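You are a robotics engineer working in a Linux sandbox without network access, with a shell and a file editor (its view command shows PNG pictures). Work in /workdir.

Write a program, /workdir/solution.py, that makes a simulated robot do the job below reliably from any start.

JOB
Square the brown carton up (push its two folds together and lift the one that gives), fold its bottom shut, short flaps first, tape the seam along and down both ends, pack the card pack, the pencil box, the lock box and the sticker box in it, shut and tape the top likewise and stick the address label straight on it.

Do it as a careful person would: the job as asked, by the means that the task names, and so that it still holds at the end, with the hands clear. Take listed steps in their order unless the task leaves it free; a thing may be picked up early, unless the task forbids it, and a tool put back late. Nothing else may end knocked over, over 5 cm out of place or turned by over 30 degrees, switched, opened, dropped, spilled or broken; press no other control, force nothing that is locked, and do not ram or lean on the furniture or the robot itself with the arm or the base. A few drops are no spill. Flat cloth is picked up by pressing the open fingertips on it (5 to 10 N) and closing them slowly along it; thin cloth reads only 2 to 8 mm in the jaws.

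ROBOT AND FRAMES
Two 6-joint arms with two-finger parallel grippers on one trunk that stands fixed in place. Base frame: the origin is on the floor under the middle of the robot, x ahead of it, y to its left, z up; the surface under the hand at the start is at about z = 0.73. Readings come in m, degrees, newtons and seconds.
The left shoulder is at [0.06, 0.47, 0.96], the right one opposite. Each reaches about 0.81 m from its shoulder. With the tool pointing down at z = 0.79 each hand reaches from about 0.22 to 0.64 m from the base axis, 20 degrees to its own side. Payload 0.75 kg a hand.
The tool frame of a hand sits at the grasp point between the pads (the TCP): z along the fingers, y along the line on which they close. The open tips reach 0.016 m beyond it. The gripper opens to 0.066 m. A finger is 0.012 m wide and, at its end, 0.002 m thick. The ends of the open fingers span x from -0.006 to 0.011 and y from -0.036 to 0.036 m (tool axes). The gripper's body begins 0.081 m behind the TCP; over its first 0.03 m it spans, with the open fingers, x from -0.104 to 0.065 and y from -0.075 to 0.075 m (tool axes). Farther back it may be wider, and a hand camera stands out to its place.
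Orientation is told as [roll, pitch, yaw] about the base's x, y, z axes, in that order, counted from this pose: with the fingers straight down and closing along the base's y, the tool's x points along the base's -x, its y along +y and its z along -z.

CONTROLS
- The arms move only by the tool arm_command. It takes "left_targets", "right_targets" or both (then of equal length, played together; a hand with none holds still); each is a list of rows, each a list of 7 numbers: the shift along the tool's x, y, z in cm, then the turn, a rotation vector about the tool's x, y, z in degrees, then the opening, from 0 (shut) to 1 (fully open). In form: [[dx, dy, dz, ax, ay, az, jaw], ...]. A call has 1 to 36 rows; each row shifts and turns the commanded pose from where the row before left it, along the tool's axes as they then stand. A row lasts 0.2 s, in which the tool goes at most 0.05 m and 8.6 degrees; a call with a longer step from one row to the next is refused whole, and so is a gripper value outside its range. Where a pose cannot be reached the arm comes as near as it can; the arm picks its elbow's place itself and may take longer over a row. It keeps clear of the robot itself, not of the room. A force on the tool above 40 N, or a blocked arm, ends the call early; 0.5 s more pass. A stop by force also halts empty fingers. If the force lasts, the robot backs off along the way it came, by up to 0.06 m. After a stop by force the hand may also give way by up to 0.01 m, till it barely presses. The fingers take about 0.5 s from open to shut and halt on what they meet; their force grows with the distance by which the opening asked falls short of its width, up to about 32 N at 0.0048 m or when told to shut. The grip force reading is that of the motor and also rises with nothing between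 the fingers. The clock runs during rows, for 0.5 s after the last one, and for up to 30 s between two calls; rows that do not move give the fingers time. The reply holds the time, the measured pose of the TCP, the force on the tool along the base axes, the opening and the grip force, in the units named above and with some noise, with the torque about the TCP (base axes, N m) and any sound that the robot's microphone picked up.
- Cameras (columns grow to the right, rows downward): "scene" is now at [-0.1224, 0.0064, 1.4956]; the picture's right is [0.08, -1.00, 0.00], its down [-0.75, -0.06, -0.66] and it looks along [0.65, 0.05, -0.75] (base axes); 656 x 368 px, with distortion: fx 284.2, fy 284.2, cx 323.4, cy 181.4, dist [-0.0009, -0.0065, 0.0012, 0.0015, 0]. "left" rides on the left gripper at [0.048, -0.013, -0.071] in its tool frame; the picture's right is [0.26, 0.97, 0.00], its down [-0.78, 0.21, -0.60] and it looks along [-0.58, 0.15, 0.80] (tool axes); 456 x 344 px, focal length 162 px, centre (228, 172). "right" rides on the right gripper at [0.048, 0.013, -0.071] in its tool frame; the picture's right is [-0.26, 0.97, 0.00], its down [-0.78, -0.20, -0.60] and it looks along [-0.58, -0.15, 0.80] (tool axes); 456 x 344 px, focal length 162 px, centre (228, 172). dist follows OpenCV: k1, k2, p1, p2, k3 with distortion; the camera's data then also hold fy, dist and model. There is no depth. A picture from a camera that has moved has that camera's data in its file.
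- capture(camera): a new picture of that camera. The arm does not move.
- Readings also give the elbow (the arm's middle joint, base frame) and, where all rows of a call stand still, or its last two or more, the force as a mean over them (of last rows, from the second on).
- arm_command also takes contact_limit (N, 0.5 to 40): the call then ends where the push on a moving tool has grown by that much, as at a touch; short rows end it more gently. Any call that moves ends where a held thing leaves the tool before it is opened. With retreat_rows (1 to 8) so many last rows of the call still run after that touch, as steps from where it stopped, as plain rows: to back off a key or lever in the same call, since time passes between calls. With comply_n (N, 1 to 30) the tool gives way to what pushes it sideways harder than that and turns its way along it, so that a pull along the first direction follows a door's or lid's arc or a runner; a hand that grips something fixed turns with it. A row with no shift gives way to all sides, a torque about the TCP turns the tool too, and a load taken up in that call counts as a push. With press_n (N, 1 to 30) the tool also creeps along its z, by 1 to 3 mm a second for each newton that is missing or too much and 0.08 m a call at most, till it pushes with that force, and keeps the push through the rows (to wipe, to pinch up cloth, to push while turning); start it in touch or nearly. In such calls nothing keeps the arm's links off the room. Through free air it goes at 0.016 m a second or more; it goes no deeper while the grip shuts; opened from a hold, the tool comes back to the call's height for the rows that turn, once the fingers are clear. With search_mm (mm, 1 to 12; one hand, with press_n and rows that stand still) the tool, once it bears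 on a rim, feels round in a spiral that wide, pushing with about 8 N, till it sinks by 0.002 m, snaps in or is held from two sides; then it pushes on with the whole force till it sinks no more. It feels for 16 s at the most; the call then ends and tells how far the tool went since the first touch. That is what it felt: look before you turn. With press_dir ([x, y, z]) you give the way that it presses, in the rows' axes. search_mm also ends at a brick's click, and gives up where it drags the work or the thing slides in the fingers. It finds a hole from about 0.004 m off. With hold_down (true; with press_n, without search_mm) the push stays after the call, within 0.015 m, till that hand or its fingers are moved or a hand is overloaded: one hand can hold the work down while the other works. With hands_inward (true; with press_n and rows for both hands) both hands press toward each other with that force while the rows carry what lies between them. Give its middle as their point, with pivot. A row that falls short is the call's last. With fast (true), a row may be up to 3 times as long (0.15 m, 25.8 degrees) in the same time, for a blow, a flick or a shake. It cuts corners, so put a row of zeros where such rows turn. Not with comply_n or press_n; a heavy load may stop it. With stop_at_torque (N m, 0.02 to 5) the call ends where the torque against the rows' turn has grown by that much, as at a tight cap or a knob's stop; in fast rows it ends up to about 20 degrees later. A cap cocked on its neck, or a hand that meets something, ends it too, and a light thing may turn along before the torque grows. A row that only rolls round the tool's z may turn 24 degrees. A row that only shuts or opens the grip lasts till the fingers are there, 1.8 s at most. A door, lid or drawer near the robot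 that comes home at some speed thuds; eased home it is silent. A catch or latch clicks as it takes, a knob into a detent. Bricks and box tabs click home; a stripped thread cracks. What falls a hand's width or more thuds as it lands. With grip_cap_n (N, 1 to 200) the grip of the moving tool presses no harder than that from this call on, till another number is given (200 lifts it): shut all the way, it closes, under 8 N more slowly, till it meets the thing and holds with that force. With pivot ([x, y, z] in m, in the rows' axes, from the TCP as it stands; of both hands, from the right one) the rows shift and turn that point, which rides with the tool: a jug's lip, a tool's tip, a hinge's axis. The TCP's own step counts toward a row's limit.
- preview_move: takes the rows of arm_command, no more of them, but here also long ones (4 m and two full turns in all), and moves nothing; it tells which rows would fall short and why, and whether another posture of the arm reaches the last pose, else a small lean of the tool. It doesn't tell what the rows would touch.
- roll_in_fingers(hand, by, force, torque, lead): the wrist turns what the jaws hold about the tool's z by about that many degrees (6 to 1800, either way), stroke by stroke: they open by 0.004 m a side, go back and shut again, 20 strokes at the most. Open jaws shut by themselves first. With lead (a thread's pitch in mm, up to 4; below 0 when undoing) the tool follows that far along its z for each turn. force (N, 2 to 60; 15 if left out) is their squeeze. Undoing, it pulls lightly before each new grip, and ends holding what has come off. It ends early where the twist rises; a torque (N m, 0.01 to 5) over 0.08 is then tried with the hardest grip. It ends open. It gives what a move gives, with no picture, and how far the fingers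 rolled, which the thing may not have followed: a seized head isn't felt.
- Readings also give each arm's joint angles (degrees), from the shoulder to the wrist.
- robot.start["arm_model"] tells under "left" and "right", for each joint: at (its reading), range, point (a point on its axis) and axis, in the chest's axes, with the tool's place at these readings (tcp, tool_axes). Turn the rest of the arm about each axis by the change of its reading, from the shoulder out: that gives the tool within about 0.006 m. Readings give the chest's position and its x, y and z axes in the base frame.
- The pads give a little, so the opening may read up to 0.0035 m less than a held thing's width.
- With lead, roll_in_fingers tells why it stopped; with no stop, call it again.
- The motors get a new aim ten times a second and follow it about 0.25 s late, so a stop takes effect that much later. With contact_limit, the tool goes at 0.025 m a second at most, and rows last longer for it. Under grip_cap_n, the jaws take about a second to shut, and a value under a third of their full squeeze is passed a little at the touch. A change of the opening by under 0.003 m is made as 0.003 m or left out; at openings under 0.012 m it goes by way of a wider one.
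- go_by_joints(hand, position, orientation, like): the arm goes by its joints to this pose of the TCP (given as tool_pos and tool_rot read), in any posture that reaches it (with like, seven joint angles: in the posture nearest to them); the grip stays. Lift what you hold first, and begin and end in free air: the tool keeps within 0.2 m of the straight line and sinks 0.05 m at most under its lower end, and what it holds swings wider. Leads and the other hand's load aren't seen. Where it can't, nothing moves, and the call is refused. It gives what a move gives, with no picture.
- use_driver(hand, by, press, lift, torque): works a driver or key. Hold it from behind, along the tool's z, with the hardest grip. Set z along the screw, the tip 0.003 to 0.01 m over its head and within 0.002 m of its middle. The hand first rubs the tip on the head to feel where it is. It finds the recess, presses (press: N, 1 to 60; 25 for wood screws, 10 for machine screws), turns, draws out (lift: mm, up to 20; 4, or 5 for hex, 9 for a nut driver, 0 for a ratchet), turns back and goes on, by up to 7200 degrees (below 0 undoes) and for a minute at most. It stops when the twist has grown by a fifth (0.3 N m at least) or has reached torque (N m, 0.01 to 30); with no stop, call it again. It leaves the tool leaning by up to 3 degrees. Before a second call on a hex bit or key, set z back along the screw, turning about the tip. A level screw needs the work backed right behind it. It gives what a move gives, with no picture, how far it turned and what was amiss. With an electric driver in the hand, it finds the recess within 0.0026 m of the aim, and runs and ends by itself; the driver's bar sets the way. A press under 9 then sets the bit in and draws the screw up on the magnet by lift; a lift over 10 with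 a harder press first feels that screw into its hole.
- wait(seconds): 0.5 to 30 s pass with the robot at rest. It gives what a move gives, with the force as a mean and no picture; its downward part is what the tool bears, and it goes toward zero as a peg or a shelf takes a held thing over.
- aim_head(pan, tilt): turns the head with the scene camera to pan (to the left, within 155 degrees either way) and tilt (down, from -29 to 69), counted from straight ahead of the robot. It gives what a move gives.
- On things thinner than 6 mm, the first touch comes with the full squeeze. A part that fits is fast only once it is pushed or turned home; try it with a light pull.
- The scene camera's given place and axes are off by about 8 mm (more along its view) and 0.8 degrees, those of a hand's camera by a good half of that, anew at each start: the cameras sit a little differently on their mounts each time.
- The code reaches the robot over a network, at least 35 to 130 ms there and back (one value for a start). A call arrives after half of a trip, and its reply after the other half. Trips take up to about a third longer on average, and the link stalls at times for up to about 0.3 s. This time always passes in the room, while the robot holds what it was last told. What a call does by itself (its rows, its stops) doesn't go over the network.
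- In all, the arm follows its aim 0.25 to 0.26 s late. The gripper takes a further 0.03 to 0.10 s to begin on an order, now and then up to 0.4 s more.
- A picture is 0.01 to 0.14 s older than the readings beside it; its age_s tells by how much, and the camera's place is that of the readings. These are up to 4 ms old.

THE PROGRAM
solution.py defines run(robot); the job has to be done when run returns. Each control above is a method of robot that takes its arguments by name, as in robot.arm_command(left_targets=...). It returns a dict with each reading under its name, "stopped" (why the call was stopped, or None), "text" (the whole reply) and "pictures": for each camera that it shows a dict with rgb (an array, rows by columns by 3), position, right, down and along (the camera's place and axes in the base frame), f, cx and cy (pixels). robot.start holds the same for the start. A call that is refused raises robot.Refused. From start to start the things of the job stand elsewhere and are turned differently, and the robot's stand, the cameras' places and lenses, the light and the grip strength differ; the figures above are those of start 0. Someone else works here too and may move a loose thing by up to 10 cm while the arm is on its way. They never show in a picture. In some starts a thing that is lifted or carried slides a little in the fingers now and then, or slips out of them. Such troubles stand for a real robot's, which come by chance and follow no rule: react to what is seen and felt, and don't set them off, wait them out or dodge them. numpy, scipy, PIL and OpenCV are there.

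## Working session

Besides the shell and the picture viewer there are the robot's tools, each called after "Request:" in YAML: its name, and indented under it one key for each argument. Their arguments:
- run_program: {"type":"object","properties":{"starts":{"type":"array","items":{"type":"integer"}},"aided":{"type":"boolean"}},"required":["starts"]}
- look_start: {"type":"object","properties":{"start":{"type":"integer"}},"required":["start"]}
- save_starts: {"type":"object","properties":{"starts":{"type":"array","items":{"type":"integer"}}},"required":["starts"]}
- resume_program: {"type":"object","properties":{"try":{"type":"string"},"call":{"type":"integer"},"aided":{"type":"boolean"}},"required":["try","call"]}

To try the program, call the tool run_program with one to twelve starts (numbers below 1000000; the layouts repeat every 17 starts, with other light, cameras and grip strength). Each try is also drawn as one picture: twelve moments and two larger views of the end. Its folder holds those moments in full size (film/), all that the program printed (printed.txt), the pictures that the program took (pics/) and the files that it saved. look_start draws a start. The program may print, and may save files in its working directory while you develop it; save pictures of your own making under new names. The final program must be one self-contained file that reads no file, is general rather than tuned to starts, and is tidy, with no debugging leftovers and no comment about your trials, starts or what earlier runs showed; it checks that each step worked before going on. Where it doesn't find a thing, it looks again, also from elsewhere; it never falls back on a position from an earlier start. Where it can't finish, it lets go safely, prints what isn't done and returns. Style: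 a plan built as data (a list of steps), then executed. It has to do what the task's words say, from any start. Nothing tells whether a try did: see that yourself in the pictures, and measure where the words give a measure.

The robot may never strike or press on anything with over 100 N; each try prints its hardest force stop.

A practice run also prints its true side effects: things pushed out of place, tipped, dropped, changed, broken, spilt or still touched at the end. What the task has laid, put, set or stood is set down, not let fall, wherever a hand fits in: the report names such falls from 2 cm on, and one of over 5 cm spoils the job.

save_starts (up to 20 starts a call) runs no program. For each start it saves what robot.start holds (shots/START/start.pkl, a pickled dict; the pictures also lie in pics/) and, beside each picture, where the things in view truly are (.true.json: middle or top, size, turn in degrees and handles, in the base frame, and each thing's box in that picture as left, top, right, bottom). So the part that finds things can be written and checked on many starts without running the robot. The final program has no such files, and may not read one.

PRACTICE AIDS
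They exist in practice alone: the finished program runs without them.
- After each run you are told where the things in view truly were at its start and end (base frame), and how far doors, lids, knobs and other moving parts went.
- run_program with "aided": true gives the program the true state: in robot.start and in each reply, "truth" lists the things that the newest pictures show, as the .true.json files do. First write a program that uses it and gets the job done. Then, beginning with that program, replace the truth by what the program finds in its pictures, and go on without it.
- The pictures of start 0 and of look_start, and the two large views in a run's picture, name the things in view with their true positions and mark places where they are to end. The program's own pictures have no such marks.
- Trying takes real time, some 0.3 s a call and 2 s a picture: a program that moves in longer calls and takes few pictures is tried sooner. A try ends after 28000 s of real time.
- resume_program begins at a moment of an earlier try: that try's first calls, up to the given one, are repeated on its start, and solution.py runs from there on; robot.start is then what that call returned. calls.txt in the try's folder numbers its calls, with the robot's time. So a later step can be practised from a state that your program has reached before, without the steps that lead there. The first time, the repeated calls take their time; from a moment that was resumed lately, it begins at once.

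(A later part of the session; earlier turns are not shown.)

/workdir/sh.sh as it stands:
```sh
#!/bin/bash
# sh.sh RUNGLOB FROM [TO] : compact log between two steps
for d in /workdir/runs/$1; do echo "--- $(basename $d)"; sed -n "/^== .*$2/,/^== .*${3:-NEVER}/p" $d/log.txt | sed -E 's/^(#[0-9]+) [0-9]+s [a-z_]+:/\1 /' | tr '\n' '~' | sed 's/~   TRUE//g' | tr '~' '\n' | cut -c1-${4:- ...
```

```bash
cd /workdir && cat src/76_tape.py src/74_fold.py
```

```text
# ---------------------------------------------------------------- taping

GUN_WEIGHT, GUN_MIDDLE = 4.0, np.array([0.03, -0.01, 0])
ROLLING_FORCE, HARDEST_ROLLING, END_WALL = 5.8, 8.5, HALF_LONG + BOARD
Face = namedtuple("Face", "normal level along raises play")  # raises: the handle's angle along the face; play: how far the jaws may give
FAR_WALL = Face(-Y, END_WALL, Z, ((0, 0.04), (81, 77)), 0.001)
TOP = Face(Z, LID, Y, ((-0.1, 0.03, 0.1), (56, 52, 40)), 0.002)
NEAR_WALL = Face(Y, END_WALL, Z, ((-0.01, 0.04), (36, 31)), 0.0026)
SEAM, TAIL = np.linspace(-0.099, 0.099, 12), LID - np.array([0.013, 0.035, 0.056])


def hold_gun(job, hold):
    job.gun_hold = hold
    job.hands.load["right"] = Load(GUN_WEIGHT, app(inv(hold), GUN_MIDDLE), app(inv(hold), GUN_POINTS))


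def lying_grip(hands, place):
    """The grip on the lying gun that keeps the wrist farthest from its stops."""
    grips = {roll: raised(place, GUN_HEIGHT) @ gun_grip(roll) for roll in (0, 3, -3, 6, -6)}
    spare = lambda grip: min(8, *(hands.spare("right", raised(grip, up)) for up in (0, 0.04, 0.08)))
    return grips[max(grips, key=lambda roll: spare(grips[roll]) - 0.3 * abs(roll))]


def take_gun(job):
    hands = job.hands
    if hands.load["right"].weight:
        return
    for _ in range(5):
        spot = job.spots["gun"] if "gun" in job.spots else job.look_for("gun", "right")
        hands.travel({"right": raised(lying_grip(hands, on_table(spot)), 0.075)}, {"right": 1})
        place = job.sight("right", "gun")
        grip = lying_grip(hands, place)
        if (apart(hands.aim["right"], raised(grip, 0.075)) > (0.022, 12)).any():
            continue
        hands.move({"right": raised(grip, 0.045)}, step=0.02)
        hands.settle("right")
        hands.move({"right": grip}, step=0.012)
        hands.grip({"right": 0})
        if abs(hands.gap("right") - HANDLE[1][1]) < 0.003:
            hold_gun(job, GUN_HANGING)
            job.gun_home = place if job.gun_home is None else job.gun_home
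            job.note("gun", None)
            with suppress(Slipped):
                return hands.move({"right": raised(grip, 0.08)}, step=0.012)
        hands.grip({"right": 1})
        hands.move({"right": raised(grip, 0.075)}, step=0.02)
    raise Trouble("the tape gun would not be gripped")


def put_gun_back(job):
    hands = job.hands
    take_gun(job)
    grip = lying_grip(hands, job.gun_home)
    hands.travel({"right": raised(grip, 0.1)})
    hands.settle("right", within=0.003)
    hands.move({"right": raised(grip, 0.012)}, step=0.012)
    hands.load["right"] = NO_LOAD
    hands.move({"right": pressing("right", grip, -2 * Z)}, step=0.005)
    hands.grip({"right": 1})
    hands.move({"right": raised(grip, 0.075)}, step=0.02)
    job.note("gun", spot_of(job.gun_home))
    job.sight("right", "gun")


def see_gun_in_hand(job):
    hands = job.hands
    views = [hands.view(name) for name in ("right", "scene")]
    hold = lambda values: nudged(job.gun_hold, values)
    fit = Fit(views, lambda values: roll_shape(hands.at("right") @ inv(hold(values))), np.zeros(6), [0.005, 0.001, 0.005, 1, 8, 1])
    if fit.score < 0.35:
        raise Trouble("the tape gun does not sit in the hand as it should")
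    hold_gun(job, hold(fit.values))


class Roller:
    """Rolls the gun over the carton with a steady force, which the wrist's moment tells."""

    def __init__(self, job):
        self.hands, self.place, self.seat = job.hands, place_of(job.carton), job.gun_hold
        self.gap, self.face, self.steer = job.hands.gap("right"), FAR_WALL, np.zeros(3)
        self.touches = []  # how far off its face the roller has seemed to be while it pressed on

    def allow(self, by):
        """For this arm the carton lies that much farther along the seam than it is seen."""
        self.place = self.place @ T(by * Y)

    def moment(self):
        arm = self.hands.at("right")[:3, :3] @ self.hands.load["right"].middle
        return (self.hands.moment("right") - np.cross(arm, -GUN_WEIGHT * Z)) @ self.place[:3, 0]

    def hold(self):
        """Under load the handle turns between the fingers, and prises them apart."""
        turn = np.interp(self.hands.gap("right") - self.gap, (0, 0.0012, 0.0035, 0.006), (0, 7, 13.5, 19))
        return T(self.seat[:3, 3], rotm(Ry(-24) @ Z * turn * (1 if self.face is NEAR_WALL else -1)) @ self.seat[:3, :3])

    def middle(self):
        return app(inv(self.place) @ self.hands.at("right") @ inv(self.hold()), ROLLER)

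    def force(self):
        return self.moment() / np.cross(self.middle() - app(inv(self.place), self.hands.at("right")[:3, 3]), self.face.normal)[0]

    def off(self):
        return self.middle() @ self.face.normal - self.face.level - ROLLER_RADIUS

    def pose(self, face, station, off, more=0.0):
        """The hand's pose with the roller this far off a face and the handle raised so much more than usual."""
        x, y, z = (face.level + ROLLER_RADIUS + off) * face.normal + station * face.along + self.steer
        return gun_at(self.place, y, z, np.interp(station, *face.raises) + more, x) @ self.hold()

    def press(self, station, force):
        face = self.face
        push, roller = -force * self.place[:3, :3] @ face.normal, app(inv(self.hold()), ROLLER)
        pose = self.pose(face, station, np.clip(self.off(), -0.014, 0.02))
        self.hands.move({"right": pressing("right", pose, push, roller)}, step=0.008, turn=4)
        miss = (station * face.along - self.middle()) * (1 - np.abs(face.normal))
        self.steer = np.clip(self.steer + 0.4 * miss, -0.01, 0.01)

    def roll(self, face, stations):
        """Presses on at each station until tape is heard to come off the roll, or it is as hard as the carton and the jaws bear."""
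        self.face, self.steer, asked = face, self.steer * X, 4.0
        for station in stations:
            since = len(self.hands.heard)
            for _ in range(8):
                self.press(station, asked)
                felt, ripped = self.force(), "rip" in self.hands.heard[since:]
                strain = self.hands.gap("right") - self.gap - face.play
                most = np.interp(strain, (-0.0005, 0, 0.0006, 0.0016), (1, 0, 0, -1.5))
                asked = np.clip(asked + np.clip(0.6 * ((ROLLING_FORCE if ripped else HARDEST_ROLLING) - felt), -2, most), 3, 11)
                self.touches += [self.off()] * bool(felt > 3.5 or ripped)
                if face is TOP and station > 0.07 and felt < 2.5 and self.off() < -0.0075:
                    self.allow(self.middle()[1] - END_WALL - 0.006)  # it has run over the edge
                    break
                if self.off() < (-0.016 if face is TOP else -0.026):
                    raise Trouble("the carton has given way under the roller")
                if ripped or (felt > HARDEST_ROLLING - 1 or strain > 0) and abs(self.middle() @ face.along - station) < 0.007:
                    break
        self.steer = self.steer * X


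def brace(job, x, y, face):
    """The left hand holds the carton down, and against the roller's push on this face."""
    place = place_of(job.carton)
    job.hands.move({"left": pressing("left", holding(place, x, y), 2.5 * place[:3, :3] @ face.normal - 16 * Z)}, step=0.01)


def tape(job):
    hands = job.hands
    if not job.held_shut:
        hands.travel({"left": holding(place_of(job.carton), -0.018, 0.04, 0.03)}, {"left": AJAR})
    hands.travel({"right": raised(Roller(job).pose(FAR_WALL, TAIL[1], 0.025), 0.08)})
    see_gun_in_hand(job)
    if not job.see_carton(shift=0.006, flaps=1):
        job.find_carton()
    if not job.held_shut or apart(hands.at("left"), holding(place_of(job.carton), -0.018, 0.04))[0] > 0.018:
        hold_down(job, -0.018, 0.04)
    job.held_shut = True
    roller = Roller(job)
    hands.move({"right": [raised(roller.pose(FAR_WALL, TAIL[1], 0.025), 0.08), roller.pose(FAR_WALL, TAIL[1], 0.012)]}, step=0.02)
    hands.settle("right", within=0.003)
    brace(job, -0.018, 0.04, FAR_WALL)
    roller.roll(FAR_WALL, TAIL[[1, 2, 1, 0]])
    hands.move({"right": [roller.pose(FAR_WALL, TAIL[0], 0.012), roller.pose(FAR_WALL, LID + 0.03, 0.01)]}, step=0.01, turn=4)
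    brace(job, -0.018, 0.04, TOP)
    see_gun_in_hand(job)
    job.see_carton(shift=0.004, flaps=1)
    early, roller = np.clip(np.mean(roller.touches[:2] or [0.0]), -0.004, 0.011), Roller(job)
    roller.allow(-early - 0.001)
    hands.move({"right": roller.pose(TOP, SEAM[0], 0.008)}, step=0.01, turn=4)
    roller.roll(TOP, SEAM[:5])
    hold_down(job, 0.052, 0.06)
    roller.allow(0.002)
    roller.roll(TOP, SEAM[5:])
    hands.move({"right": [roller.pose(TOP, END_WALL, 0.005), roller.pose(NEAR_WALL, LID + 0.016, 0.008), roller.pose(NEAR_WALL, TAIL[0], 0.01)]}, step=0.01, turn=4)
    hold_down(job, 0.0, 0.04)
    brace(job, 0.0, 0.04, NEAR_WALL)
    roller.roll(NEAR_WALL, TAIL)
    hands.move({"right": [roller.pose(NEAR_WALL, TAIL[1], 0.025, 10), roller.pose(NEAR_WALL, LID + 0.08, 0.03, 25)]}, step=0.012)
    job.held_shut, job.taped, job.maybe = False, True, []
    hands.move({"left": holding(place_of(job.carton), 0.01, 0.04, 0.06)})
    hands.rest("left")


def bare_spots(views, place, face, stations):
    """How many places along a face are seen, and in no picture redder or glossier than the card beside them."""
    middles = face.level * face.normal + np.outer(stations, face.along)
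    points = app(place, middles[:, None] + np.outer((-0.046, -0.012, 0.012, 0.046), X))
    seen, taped = np.zeros((2, len(stations)), bool)
    for view in views:
        if unit(app(inv(place), view.place[:3, 3]) - middles.mean(0)) @ face.normal > 0.25:
            pixels = view.pixels(points)
            free = view.sample(view.free, pixels) > 0.9
            shown = free[:, 1:3].all(1) & free[:, ::3].any(1)
            tones, beside = view.sample(view.tones, pixels), free[:, ::3, None] + 1e-6
            lighter, redder, _ = (tones[:, 1:3].mean(1) - (tones[:, ::3] * beside).sum(1) / beside.sum(1)).T
            seen, taped = seen | shown, taped | shown & (redder + lighter.clip(0) > 0.1)
            print("   red", view.name, face.normal, np.where(shown, redder + lighter.clip(0), np.nan).round(2)) if shown.any() else 0
    return int((seen & ~taped).sum())


def check_tape(job):
    hands, place = job.hands, place_of(job.carton)
    hands.look_at("right", app(place, [0, -END_WALL, TAIL[1]]), -place[:3, 1])
    views = [hands.view(name) for name in ("scene", *SIDE)]
    if not job.fit_carton(views, flaps=0.5):
        raise Trouble("the carton is not where it was")
    tail = LID - np.array([0.012, 0.03, 0.048])
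    bare = [bare_spots(views, place_of(job.carton), *strip) for strip in ((FAR_WALL, tail), (TOP, 0.96 * SEAM), (NEAR_WALL, tail))]
    hands.rest("right")
    if any(bare):
        raise Trouble(f"the strip has bare places (far end, seam, near end: {bare})")


# ---------------------------------------------------------------- folding the flaps

SLACK, HOLD_DOWN, TRAPPING, ANCHORED = 0.014, 14.0, 34.0, -15.0
BRACING = {"left": (0.5, HOLD_DOWN), "right": (1.0, 8.0)}  # the share of the other hand's push that a hand meets, and how it presses down


def pinch_flaps(job, *flaps):
    """Takes these flaps between the fingertips: long ones firmly, short ones lightly."""
    hands, carton = job.hands, job.carton
    holds = {FLAP_HANDS[flap]: flap_pinch(place_of(carton), flap, carton.flaps[flap], carton.skew, firm=1 - flap % 2)[0] for flap in flaps}
    wide = 1 if flaps[0] % 2 else 0.7
    back = 0.066 if flaps == (2,) else 0.035
    hands.travel({hand: hands.hovering(hand, backed(hold, back), 0.02) for hand, hold in holds.items()}, {hand: wide for hand in holds})
    if len(flaps) == 2:
        job.confirm_carton()
    hands.move(holds, step=0.012)
    hands.grip({hand: 0 for hand in holds}, 8 if flaps[0] % 2 else 200)
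    if any(hands.gap(hand) < 0.001 for hand in holds):
        hands.grip({hand: wide for hand in holds})
        hands.move({hand: backed(hold, back + 0.015) for hand, hold in holds.items()})
        raise Trouble("a flap is not between the fingers")


def flap_push(flap, angle, way, firm):
    """A loose flap is pushed shut; a firmly pinched one is pressed down, which keeps the carton from sliding."""
    if flap == 0:
        return 9.5 * unit(way * (1 - firm) - 0.5 * Z) * np.interp(angle, (42, 50), (0, 1))
    return (7.5, 4.5)[flap % 2] * way * np.clip(0.3 + angle / 20, 0.3, 1) * (1 - firm) - 8 * (firm == 1) * Z


def swing_flaps(job, goals, firm=(0, 0), braced=None):
    """Turns flaps inward to these angles. Firm tells how the pinch begins and ends; braced is where the other hand holds the carton."""
    hands, place, paths, jaws, ends = job.hands, place_of(job.carton), {}, {}, {}
    count = 2 + int(max(*(abs(goal - job.carton.flaps[flap]) / 4 for flap, goal in goals.items()), 14 * (firm[0] - firm[1])))
    for flap, goal in goals.items():
        hand = FLAP_HANDS[flap]
        for share in shares(count):
            angle, held = np.interp(share, (0, 1), (job.carton.flaps[flap], goal)), np.interp(share, (0, 1), firm)
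            pose, way, jaw = ends[hand] = flap_pinch(place, flap, angle, slack=SLACK * (held < 1), firm=held)
            push = flap_push(flap, angle, way, held)
            paths.setdefault(hand, []).append(pressing(hand, pose, push))
            jaws.setdefault(hand, []).append(jaw * (held < 1))
            if braced is not None:
                against, down = BRACING[OTHER[hand]]
                paths.setdefault(OTHER[hand], []).append(pressing(OTHER[hand], braced, -against * push * [1, 1, 0] - down * Z))
    free = hands.play(paths, jaws, grip_cap_n=200)
    job.note_carton(flaps=tuple(goals.get(flap, angle) for flap, angle in enumerate(job.carton.flaps)))
    if not free or any((pose - hands.at(hand))[:3, 3] @ way > 0.022 for hand, (pose, way, _) in ends.items()):
        raise Trouble("a flap has jammed")


def hold_down(job, x, y):
    """Lays the left hand's finger on this place of the shut flaps, and presses there."""
    hands, place = job.hands, place_of(job.carton)
    hands.move({"left": [raised(hands.at("left"), 0.024), holding(place, x, y, 0.02), holding(place, x, y)]}, {"left": AJAR}, step=0.012)
    hands.move({"left": pressing("left", holding(place, x, y), -HOLD_DOWN * Z)}, step=0.01)


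def turn_by_short_flaps(job, goal):
    """Squares the carton and takes it to a spot, with a hand on each short flap."""
    start = job.carton
    pinch_flaps(job, 1, 3)
    upright = np.array(start.flaps) * [1, 0, 1, 0]
    states = [start._replace(skew=start.skew * (1 - share), flaps=start.flaps + (upright - start.flaps) * share) for share in shares(4)]
    states += [states[-1]._replace(spot=start.spot + (goal - start.spot) * share) for share in shares(10)]
    job.hands.move({FLAP_HANDS[flap]: [flap_pinch(place_of(state), flap, state.flaps[flap], state.skew)[0] for state in states] for flap in (1, 3)},
                   step=0.01, turn=4)
    job.note_carton(states[-1])


def straddle_short_flaps(job):
    """Sets a finger outside each short flap, however far these have sprung up."""
    hands, (left, _, right, _) = job.hands, job.carton.flaps
    holds = {FLAP_HANDS[flap]: flap_pinch(place_of(job.carton), flap, 15)[0] for flap in (1, 3)}
    hands.travel({hand: hands.hovering(hand, backed(hold, 0.035), 0.02) for hand, hold in holds.items()}, {hand: 1 for hand in holds})
    hands.move(holds, step=0.012)
    job.note_carton(flaps=(left, 15, right, 15))


def fold_short_flaps(job):
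    goal = job.chosen["working"]
    if job.creased and job.carton.flaps[0] > TRAPPING:
        return
    if job.creased:
        straddle_short_flaps(job)
    else:
        job.maybe = [job.carton._replace(spot=goal, skew=0.0)]
        turn_by_short_flaps(job, goal)
    job.creased = True
    job.maybe = [job.carton._replace(flaps=flaps) for flaps in ((0, 60, -5, 60), (20, 80, -5, 80), (46, 85, -5, 85), (46, 85, 46, 85))]
    for angle in (30, 102):
        swing_flaps(job, {1: angle, 3: angle})


def trap_short_flaps(job):
    """The right hand keeps both short flaps down until the left long flap is over them, and then holds the carton by the other."""
    hands, place = job.hands, place_of(job.carton)
    near, way, _ = flap_pinch(place, 1, 104, slack=-0.022)
    leaving = [raised(flap_pinch(place, 3, angle, slack=SLACK)[0], up) for angle, up in ((70, 0.015), (40, 0.05))]
    hands.move({"left": pressing("left", near, 4 * way), "right": [*leaving, toggle(place, 0.045, -0.02, 0.1)]}, {"left": 0}, step=0.02)
    hands.grip({"right": 1})
    hands.move({"right": [pressing("right", toggle(place, 0.045, y, z), -force * Z) for y, z, force in
                          ((-0.02, 0.05, 0), (-0.018, -0.008, 4), (0, -0.014, 6))]}, step=0.008)
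    hands.move({"left": raised(backed(near, 0.07), 0.045)}, step=0.02)
    pinch_flaps(job, 0)
    swing_flaps(job, {0: 42}, (1, 1))
    hands.grip({"right": 0.3})
    hands.move({"right": [toggle(place, *way) for way in TOGGLE_OUT]}, step=0.012, turn=5)
    pinch_flaps(job, 2)
    swing_flaps(job, {2: ANCHORED}, (1, 1))
    for angle, firm in ((57, (1, 1)), (67, (1, 0)), (88, (0, 0))):
        swing_flaps(job, {0: angle}, firm, flap_pinch(place, 2, ANCHORED, firm=1)[0])


def touch_long_flaps(job):
    """Sets a fingertip on each of the long flaps that have sprung up."""
    holds = {FLAP_HANDS[flap]: flap_pinch(place_of(job.carton), flap, job.carton.flaps[flap], slack=SLACK) for flap in (0, 2)}
    job.hands.travel({hand: raised(pose, 0.05) for hand, (pose, _, _) in holds.items()}, {hand: jaw for hand, (_, _, jaw) in holds.items()})
    job.hands.move({hand: pose for hand, (pose, _, _) in holds.items()}, step=0.01)
    swing_flaps(job, {0: 88})


def fold_long_flaps(job):
    """Ends with the left hand holding both long flaps down."""
    hands, place, sprung = job.hands, place_of(job.carton), job.carton.flaps[0] > TRAPPING
    (touch_long_flaps if sprung else trap_short_flaps)(job)
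    brace = holding(place, 0.025, 0.086, lean=40)
    hands.move({"left": pressing("left", brace, -HOLD_DOWN * Z)}, {"left": AJAR}, step=0.006)
    if not sprung:
        swing_flaps(job, {2: -5}, (1, 0), brace)
    for angle in (max(30, job.carton.flaps[2]), 88):
        swing_flaps(job, {2: angle}, braced=brace)
    hands.move({"right": pressing("right", straddling(place), -11 * Z)}, {"right": 0.62}, step=0.008, turn=4)
    job.see_carton(flaps=1)
    hold_down(job, -0.018, 0.04)
    hands.move({"right": [straddling(place), raised(straddling(place), 0.06)]}, step=0.015)
    hands.rest("right")
    views = [hands.view(name) for name in ("scene", "right")]
    (shut, carton), (sprung, _) = (carton_fit(views, job.carton._replace(flaps=(88, 90, angle, 90)), flaps=(3, 1, 4, 1)) for angle in (88, 53))
    if shut < max(0.4, sprung - 0.03):
        raise Trouble("the long flaps are not shut")
    job.note_carton(carton, flaps=SHUT)
    job.held_shut = True
```

```bash
cd /workdir && cat src/40_things.py; ./sh.sh '128_start55' 'bring the flat' NEVER 220 | head -50
```

```text
# ---------------------------------------------------------------- what the things look like

@dataclass
class Item:
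    size: tuple  # length, width and height as it lies now
    colour: Colour

    def ways_to_lie(self):
        long, middle, short = sorted(self.size, reverse=True)
        return {(long, middle, short), (long, short, middle), (middle, short, long)}


ITEMS = {
    "card pack": Item((0.092, 0.056, 0.024), Colour(-4, 20, 0.18, 0.85)),
    "pencil box": Item((0.096, 0.046, 0.018), Colour(77, 14, 0.58)),
    "lock box": Item((0.062, 0.042, 0.032), Colour(219, 25, 0.25)),
    "sticker box": Item((0.054, 0.054, 0.028), Colour(147, 22, 0.25)),
}
RED = Colour(5, 16, 0.95)
WHITE = Colour(0, 180, 0.0, 0.13, 0.25)
DARK = Colour(0, 180, 0.0, 0.2, -9.0, -0.3)
BROWN = Colour(47, 18, 0.22, 0.62)
FEEDER_SIZE, LABEL_SIZE, LABEL_HEIGHT, LABEL_AHEAD = (0.118, 0.12, 0.075), (0.06, 0.076), 0.076, 0.053
LEAFLET_SIZE = (0.19, 0.42, 0.28)
FLAT_SIZE, FLAT_MIDDLE = (0.244, 0.36, 0.013), T([0, -0.075, 0])
GUN_HEIGHT, ROLL, ROLL_RADIUS, HUB_RADIUS = 0.029, np.array([0.033, 0.007, 0]), 0.056, 0.038
HANDLE = T([-0.0905, -0.017, -0.015]), (0.125, 0.022, 0.03)
NO_FACES = np.zeros((0, 4, 3))


def plain(lines):
    return np.tile(lines, (1, 2, 1))


def outline(faces):
    return plain(np.stack([faces, np.roll(faces, -1, axis=1)], 2).reshape(-1, 2, 3))


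def joined(shapes):
    return tuple(np.concatenate(part) for part in zip(*shapes))


def rectangle(place, size):
    return app(place, np.array([[1, 1, 0], [-1, 1, 0], [-1, -1, 0], [1, -1, 0]]) * [size[0] / 2, size[1] / 2, 0])


def box_shape(place, size):
    """Edges and faces of a box that stands on the origin of its place."""
    low, high = rectangle(place, size), rectangle(place @ T(size[2] * Z), size)
    after, before = [1, 2, 3, 0], [3, 0, 1, 2]
    edges = [(low, low[after], low[before], high), (high, high[after], high[before], low), (low, high, low[after], low[before])]
    return np.vstack([np.stack(edge, 1) for edge in edges]), np.vstack([[high], np.stack([low, low[after], high[after], high], 1)])


def label_shape(place):
    return outline(np.array([rectangle(place, LABEL_SIZE)])), NO_FACES


def feeder_shape(place):
    """The feeder; its x leads away from the label that sticks out of it."""
    return np.zeros((0, 4, 3)), box_shape(place, FEEDER_SIZE)[1]


def flat_shape(place):
    """The flat carton; its place is under the middle of the lower long wall, y toward the left fold."""
    lines = [[[x, y0, z0], [x, y1, z1]] for x in (-0.121, -0.044, 0.044, 0.121)
             for y0, z0, y1, z1 in ((0.104, 0.008, -0.044, 0.012), (-0.046, 0.012, -0.254, 0.012))]
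    lines += [[[x0, y, z], [x1, y, z]] for y, z in ((0.105, 0.006), (-0.045, 0.012), (-0.255, 0.010))
              for x0, x1 in ((-0.121, -0.046), (-0.044, 0.044), (0.046, 0.121))]
    return plain(app(place, lines)), NO_FACES


def roll_shape(place):
    """The upper side of the gun's roll; the gun's x leads from the handle to the roller, its z along the roll's axis."""
    turns = np.radians(np.arange(0, 360, 24))
    circle = np.stack([np.cos(turns), np.sin(turns), 0 * turns], 1)
    return outline(app(place, [ROLL + circle * radius * 1.007 + 0.024 * Z for radius in (ROLL_RADIUS, HUB_RADIUS)])), NO_FACES


def gun_shape(place):
    return joined([roll_shape(place), box_shape(place @ HANDLE[0], HANDLE[1])])


def shape_of(name, spot):
    """A thing as it lies on the table."""
    place = on_table(spot)
    if name in ITEMS:
        return box_shape(place, ITEMS[name].size)
    return {"flat": flat_shape, "feeder": feeder_shape, "gun": lambda at: gun_shape(raised(at, GUN_HEIGHT))}[name](place)


# ---------------------------------------------------------------- finding the things anywhere on the table

def colour_map(views, colour, height):
    """Seen from above: the share of the views that show this colour there."""
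    votes = sum(view.plan(view.painted(colour), height) for view in views)
    return (votes / np.maximum(sum(view.plan(view.free, height) for view in views), 1)).astype(np.float32)


def blur(image, width):
    return cv2.GaussianBlur(image, (0, 0), width / CELL)


def summits(merit, count):
    """The cells of the best few summits of a map."""
    tops = np.argwhere(merit == cv2.dilate(merit, np.ones((15, 15))))
    return [tuple(cell) for cell in tops[np.argsort(-merit[tuple(tops.T)])[:count]]]


def square_grid(half, spacing):
    steps = np.arange(-round(half / spacing), round(half / spacing) + 1) * spacing
    return np.stack(np.meshgrid(steps, steps, 0, indexing="ij"), -1)[:, :, 0]


def matched(merit_on, width):
    """Spots in the order of their merit; merit_on gives it for a turned grid of points."""
    found = []
    for turn in np.arange(-width, width + 1, 5.0):
        points = app(on_table([0.45, -0.15, turn]), square_grid(0.66, CELL))
        merit = merit_on(points) * (np.abs(points[..., :2] - [0.45, -0.15]) < [0.27, 0.58]).all(-1)
        found += [(merit[cell], [*points[cell][:2], turn]) for cell in summits(merit, 3)]
    return [spot for _, spot in sorted(found, key=lambda pair: -pair[0])]


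def pattern(lines=(), boxes=()):
    """A small map round its middle, of lines and of weighted rectangles."""
    image = np.zeros((141, 141), np.float32)
    cell = lambda point: (round(point[1] / CELL) + 70, round(point[0] / CELL) + 70)
    for start, end in lines:
        cv2.line(image, cell(start), cell(end), 1.0)
    for start, end, weight in boxes:
        cv2.rectangle(image, cell(start), cell(end), weight, -1)
    return image


def flat_guesses(views):
    lines = flat_shape(T())[0][:, :2]
    lengthwise = np.abs(lines[:, 1, 1] - lines[:, 0, 1]) > 0.01
    strangers = [view.free * (1 - view.painted(BROWN)) for view in views]

    def merit_on(points):
        merit = 0
        for view, strange in zip(views, strangers):
            tones, free, strange = (view.plan(image, TABLE + 0.01, points) for image in (view.tones, view.free, strange))
            for axis, chosen in enumerate((lengthwise, ~lengthwise)):
                smooth = gaussian_filter1d(tones, 3, axis=1 - axis)
                step = (gaussian_filter1d(smooth, 0.9, axis=axis, order=1) ** 2).sum(2)
                energy = np.sqrt(step + (1.5 * gaussian_filter1d(smooth[..., 0], 0.9, axis=axis, order=2).clip(0)) ** 2)
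                edges = cv2.erode(free, np.ones((7, 7))) * energy / (energy + 0.014)
                edges = maximum_filter1d(edges - gaussian_filter1d(edges, 5, axis=axis), 3, axis=axis)
                merit += cv2.filter2D(edges, -1, pattern(lines[chosen]), borderType=0)
            merit -= cv2.filter2D(strange, -1, pattern(boxes=[((-0.12, -0.25), (0.12, 0.1), 0.1)]), borderType=0)
        return merit

    return matched(merit_on, 75)[:8]


def gun_guesses(views):
    red = pattern(boxes=[((-0.17, -0.05), (-0.02, 0.02), -0.5), ((-0.153, -0.03), (-0.028, -0.004), 2.0), ((0.0, -0.026), (0.066, 0.04), 1.0)])
    maps = [view.painted(RED) for view in views]
    return matched(lambda points: cv2.filter2D(sum(view.plan(image, TABLE + 0.046, points) for view, image in zip(views, maps)), -1, red), 90)[:2]


def silhouette(views, masks, point, size, turns):
    """The spot near the point at which a box covers most of the masks, and how well it is filled."""
    grid, best = square_grid(0.15, 0.002) + [*point, TABLE], (0, None, -np.inf)
    maps = [view.plan(mask, TABLE, grid) for view, mask in zip(views, masks)]
    for turn in turns:
        merit, area = 0, 0
        for view, seen in zip(views, maps):
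            shadow = view.on_level(view.pixels(box_points(on_table([*point, turn]), size, 1)), TABLE)
            hull = cv2.convexHull(((shadow[:, 1::-1] - point[::-1]) / 0.002 + 75).clip(0, 150).round().astype(np.int32))
            stencil = cv2.fillConvexPoly(np.zeros((151, 151), np.float32), hull, 1.0)
            merit += cv2.filter2D(seen, -1, stencil, borderType=0)[55:96, 55:96]
            area += (stencil * (seen != 0)).sum()
        cell = np.unravel_index(merit.argmax(), merit.shape)
        best = max(best, (merit[cell] / max(area, 0.3 * stencil.sum()), [*grid[55:96, 55:96][cell][:2], turn], merit[cell]), key=lambda found: found[-1])
    return np.array(best[1]), best[0]


def find_feeder(views):
    level = TABLE + LABEL_HEIGHT
    white, dark = (sum(view.plan(view.painted(colour), level) for view in views) / len(views) for colour in (WHITE, DARK))
    merit = blur(white, 0.02) * np.roll(blur(dark, 0.025), -16, axis=0) * (1 - 2.5 * blur(white, 0.07)).clip(0)
    masks = [2 * np.maximum(view.body, 1 - view.free) - 1 for view in views]
    spot, filled = silhouette(views, masks, GRID[summits(merit, 1)[0]][:2] + [LABEL_AHEAD - 0.005, 0], FEEDER_SIZE, range(-44, 45, 4))
    return spot if filled > 0.5 else None


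def find_item(views, name):
    size, colour = ITEMS[name].size, ITEMS[name].colour
    share, white, wood = (colour_map(views, paint, TABLE + size[2] * 0.7) for paint in (colour, WHITE, BROWN))
    merit = (blur(share, 0.028) - 1.5 * blur(share, 0.08)) * (0.3 + blur(white, 0.02)) * (0.3 + blur(wood, 0.08))
    if merit.max() < 0.008:
        return None
    others = lambda view: sum(view.painted(item.colour) for other, item in ITEMS.items() if other != name)
    masks = [view.free * (2 * view.body * (1 - others(view)) - 1) for view in views]
    spot, filled = silhouette(views, masks, GRID[summits(merit, 1)[0]][:2], size, range(0, 180, 5))
    return spot if filled > 0.4 else None


def spot_fit(views, name, guess, spread=(0.008, 0.008, 4)):
    return Fit(views, lambda spot: shape_of(name, spot), guess, spread)


def find(views, name, last=None):
    """The spot of a thing wherever these views show it, or None; where it last was is looked at too."""
    if name == "feeder":
        return find_feeder(views)
    if name in ITEMS:
        for some in [views] + [[view] for view in views if len(views) > 1]:
            spot = find_item(some, name)
            if spot is not None:
                return spot if len(views) == 1 else spot_fit(some, name, spot, (0.004, 0.004, 4)).values
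        return None
    guesses = {"flat": flat_guesses, "gun": gun_guesses}[name](views) + ([] if last is None else [last])
    best = max((spot_fit(views, name, guess) for guess in guesses), key=lambda fit: fit.score ** 2 * fit.seen)
    return best.values if best.score > 0.5 and best.seen > 12 else None


def largest_patch(mask):
    """The outline of the largest patch of a map, as points on the table."""
    contours = cv2.findContours(mask.astype(np.uint8), cv2.RETR_EXTERNAL, cv2.CHAIN_APPROX_NONE)[0]
    cells = max(contours, key=cv2.contourArea)[:, 0] if contours else np.zeros((0, 2), int)
    return GRID[cells[:, 1], cells[:, 0], :2]


def first_fall(light, shown):
    """The first column in which a map grows darker all along, and by how much."""
    fall = np.ma.median(np.ma.array(light[:, :-3] - light[:, 3:], mask=~(shown[:, :-3] & shown[:, 3:])), axis=0).filled(0)
    first = np.argmax(fall > min(0.2, 0.7 * fall.max()))
    return first + fall[first:first + 4].argmax() + 1, fall[first:first + 4].max()


def find_table(view):
    """The place of the near left corner of what the view shows of the table."""
    corners = []
    for turn in np.arange(-10, 10.1, 1.0):
        points = app(on_table([0.45, 0.25, turn]), square_grid(0.36, CELL))
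        light, free = view.plan(view.tones, TABLE, points)[..., 0], view.plan(view.free, TABLE, points) > 0.9
        left, sharpness = first_fall(light[50:130, 90:], free[50:130, 90:])
        strip = light[69::-1, 40:90 + left].T
        near, more = first_fall(strip, np.isfinite(strip))
        corners.append((sharpness + 0.3 * more - 0.01 * abs(turn), T(points[69 - near, 90 + left], Rz(turn))))
    return max(corners, key=lambda pair: pair[0])[1]


def find_leaflet(view):
    """The spot of the folded card that stands at the back, or None."""
    white = view.plan(view.painted(WHITE._replace(darkest=0.1)), TABLE) * (GRID[..., 1] > -0.6)
    rim = largest_patch(cv2.morphologyEx(white, cv2.MORPH_CLOSE, np.ones((7, 7))) > 0.5)
    if len(rim) < 120:
        return None
    turn = max(range(-25, 26), key=lambda turn: np.histogram(along := rim @ Rz(turn)[:2, 0], 1, along.min() + np.array([0, 0.012]))[0][0])
    local = rim @ Rz(turn)[:2, :2]
    foot = local[local[:, 0] < local[:, 0].min() + 0.015]
    return np.array([*Rz(turn)[:2, :2] @ [foot[:, 0].min() + LEAFLET_SIZE[0] / 2, foot[:, 1].max() - LEAFLET_SIZE[1] / 2], turn])


def boxes_of(name, spot):
    """Boxes that hold a thing on the table."""
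    place = on_table(spot)
    if name == "gun":
        return [(place @ T(ROLL), (0.112, 0.066, 0.058)), (place @ T(ROLL), (0.066, 0.112, 0.058)), (place @ T(ROLL), (0.094, 0.094, 0.058)),
                (place @ T([-0.09, -0.017, 0]), (0.127, 0.024, 0.046)), (place @ T([0.105, -0.04, 0]), (0.1, 0.046, 0.056))]
    if name == "feeder":
        return [(place, FEEDER_SIZE), (place @ T([-LABEL_AHEAD, 0, LABEL_HEIGHT - 0.003]), (*LABEL_SIZE, 0.004))]
    if name == "leaflet":
        return [(place, (*LEAFLET_SIZE[:2], 0.1)), (place, (0.12, LEAFLET_SIZE[1], 0.19)), (place, (0.06, *LEAFLET_SIZE[1:]))]
    return [(place @ FLAT_MIDDLE, FLAT_SIZE)] if name == "flat" else [(place, ITEMS[name].size)]


--- 128_start55
== 56 [3] bring the flat carton into reach
#60 travel r 397,-215,793 e 2,-1,1 F -4,-3,1 g 66.0 | 
#61 move r 326,-201,759 e 15,2,11 F 8,1,12 g 66.0 | 
#62 move r 321,-201,805 e 0,-1,-2 F -0,0,-4 g 66.0 | 
#66 travel r 401,-199,791 e -1,-0,-1 F -4,-2,2 g 66.0 | 
#67 move r 324,-200,759 e 15,4,11 F 9,3,11 g 65.3 | 
#68 move r 318,-199,804 e -0,0,-3 F -0,-0,-4 g 66.0 | 
#72 travel l 347,360,994 e 0,-0,-0 F 4,-2,0 g 65.8 | r 348,-363,994 e 2,-2,-0 F 5,2,0 g 66.0 | 
#76 travel r 406,-194,794 e 0,1,2 F -4,-4,2 g 66.0 | 
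#77 move r 324,-218,747 e 15,-13,-0 F 12,-3,-2 g 65.0 | 
#78 move r 320,-200,805 e 0,-0,-2 F 0,-0,-4 g 66.0 | thud
#82 travel l 345,361,993 e -2,1,-1 F 2,-1,-0 g 65.8 | r 349,-362,996 e 2,-2,2 F 4,2,1 g 66.0 | 
#86 travel l 287,106,1002 e -1,1,1 F -2,5,-1 g 65.8 | r 424,-229,891 e 1,0,1 F -5,-2,1 g 66.0 | 
#90 travel l 420,68,958 e -0,1,0 F -6,3,-1 g 65.8 | r 285,-154,985 e -2,-1,0 F 2,5,0 g 66.0 | 
#95 travel l 287,73,974 e -1,-1,-1 F 3,-4,0 g 65.8 | r 464,-273,901 e -0,-2,1 F -6,-1,1 g 66.0 | 
Trouble in the step 'bring the flat carton into reach': the flat is nowhere to be seen at trouble 
#100 move l 287,73,974 e -1,0,-0 F 3,-4,0 g 65.8 | r 465,-274,902 e 1,-1,0 F -2,0,-0 g 66.0 | 
#101 move l 273,88,1029 e -1,-0,-0 F 1,-0,-4 g 65.8 | r 471,-293,952 e -0,-1,-4 F -0,1,-4 g 66.0 | 
#102 travel l 347,361,993 e -0,0,-1 F 1,-2,2 g 65.8 | 
#103 travel r 347,-361,993 e -0,-0,-1 F 4,2,1 g 66.0 |  recovered 
== 104 [3] bring the flat carton into reach
#108 travel l 346,361,991 e -1,1,-2 F -0,-1,0 g 65.8 | r 346,-362,993 e -1,-1,-1 F 4,1,-0 g 66.0 | 
#112 travel r 534,-279,791 e -1,2,-1 F -7,-3,1 g 66.0 | 
#113 move r 311,-205,747 e 2,-3,-2 F 4,2,-2 g 66.0 | 
#114 move r 317,-199,804 e -2,0,-3 F -0,0,-3 g 66.0 | 
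#118 travel l 345,362,990 e -2,1,-4 F -1,0,-1 g 65.8 | r 348,-361,996 e 1,-0,3 F 5,2,1 g 66.0 | 
#122 travel l 288,105,1000 e -0,-1,-1 F -2,6,-1 g 65.8 | r 426,-228,890 e 3,0,1 F -5,-1,2 g 66.0 | 
#126 travel l 422,69,957 e 2,2,-1 F -9,8,-2 g 65.8 | r 286,-153,985 e -1,-0,0 F 4,5,0 g 66.0 | 
#131 travel l 285,73,974 e -4,-1,-1 F 2,-4,-1 g 65.8 | r 462,-275,900 e -1,-4,0 F -6,-1,1 g 66.0 | 
Trouble in the step 'bring the flat carton into reach': the flat is nowhere to be seen at trouble 
#136 move l 284,73,974 e -1,-0,0 F 3,-5,0 g 65.8 | r 461,-276,898 e -1,-1,-2 F 4,1,-0 g 66.0 | 
#137 move l 270,87,1031 e -1,-0,1 F -1,1,-4 g 65.8 | r 466,-296,949 e -0,-1,-3 F 0,1,-3 g 66.0 | 
#138 travel l 346,362,994 e -1,1,0 F -1,-1,1 g 65.8 | 
#139 travel r 346,-361,994 e -1,-1,0 F 4,1,1 g 66.0 |  recovered 
== 140 [3] bring the flat carton into reach
#144 travel l 345,362,992 e -2,2,-2 F 0,-1,1 g 65.8 | r 346,-361,994 e -1,-0,0 F 3,0,2 g 66.0 | 
#148 travel r 536,-280,792 e -1,-0,-0 F -7,-3,2 g 66.0 | 
#149 move r 309,-205,747 e -1,-3,-2 F 4,3,-2 g 66.0 | 
#150 move r 319,-202,805 e 0,-3,-2 F -0,1,-4 g 66.0 | 
#154 travel l 344,363,990 e -3,2,-3 F -1,-0,1 g 65.8 | r 349,-364,993 e 3,-4,-0 F 4,1,-0 g 66.0 | 
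#158 travel l 285,105,1000 e -3,-0,-1 F -2,5,-2 g 65.8 | r 423,-229,890 e -0,-1,1 F -4,-1,2 g 66.0 | 
#162 travel l 420,69,957 e -0,2,-1 F -9,8,-3 g 65.8 | r 285,-154,982 e -2,-1,-3 F 2,5,1 g 66.0 | 
#167 travel l 288,74,973 e -1,1,-2 F 2,-3,-0 g 65.8 | r 464,-273,899 e 0,-1,-1 F -6,-2,0 g 66.0 | 
Trouble in the step 'bring the flat carton into reach': the flat is nowhere to be seen at trouble 
#172 move l 287,75,973 e -1,0,-1 F 3,-4,1 g 65.8 | r 465,-273,899 e 1,-0,0 F -3,-0,1 g 66.0 | 
#173 move l 274,92,1028 e -1,2,-0 F 1,0,-3 g 65.8 | r 470,-291,950 e -1,-0,-4 F 0,1,-3 g 66.0 | 
#174 travel l 345,361,994 e -2,1,1 F 4,-1,1 g 65.8 | 
#175 travel r 347,-360,994 e -0,0,-0 F 4,1,1 g 66.0 |  recovered 
== 176 [3] bring the flat carton into reach
```

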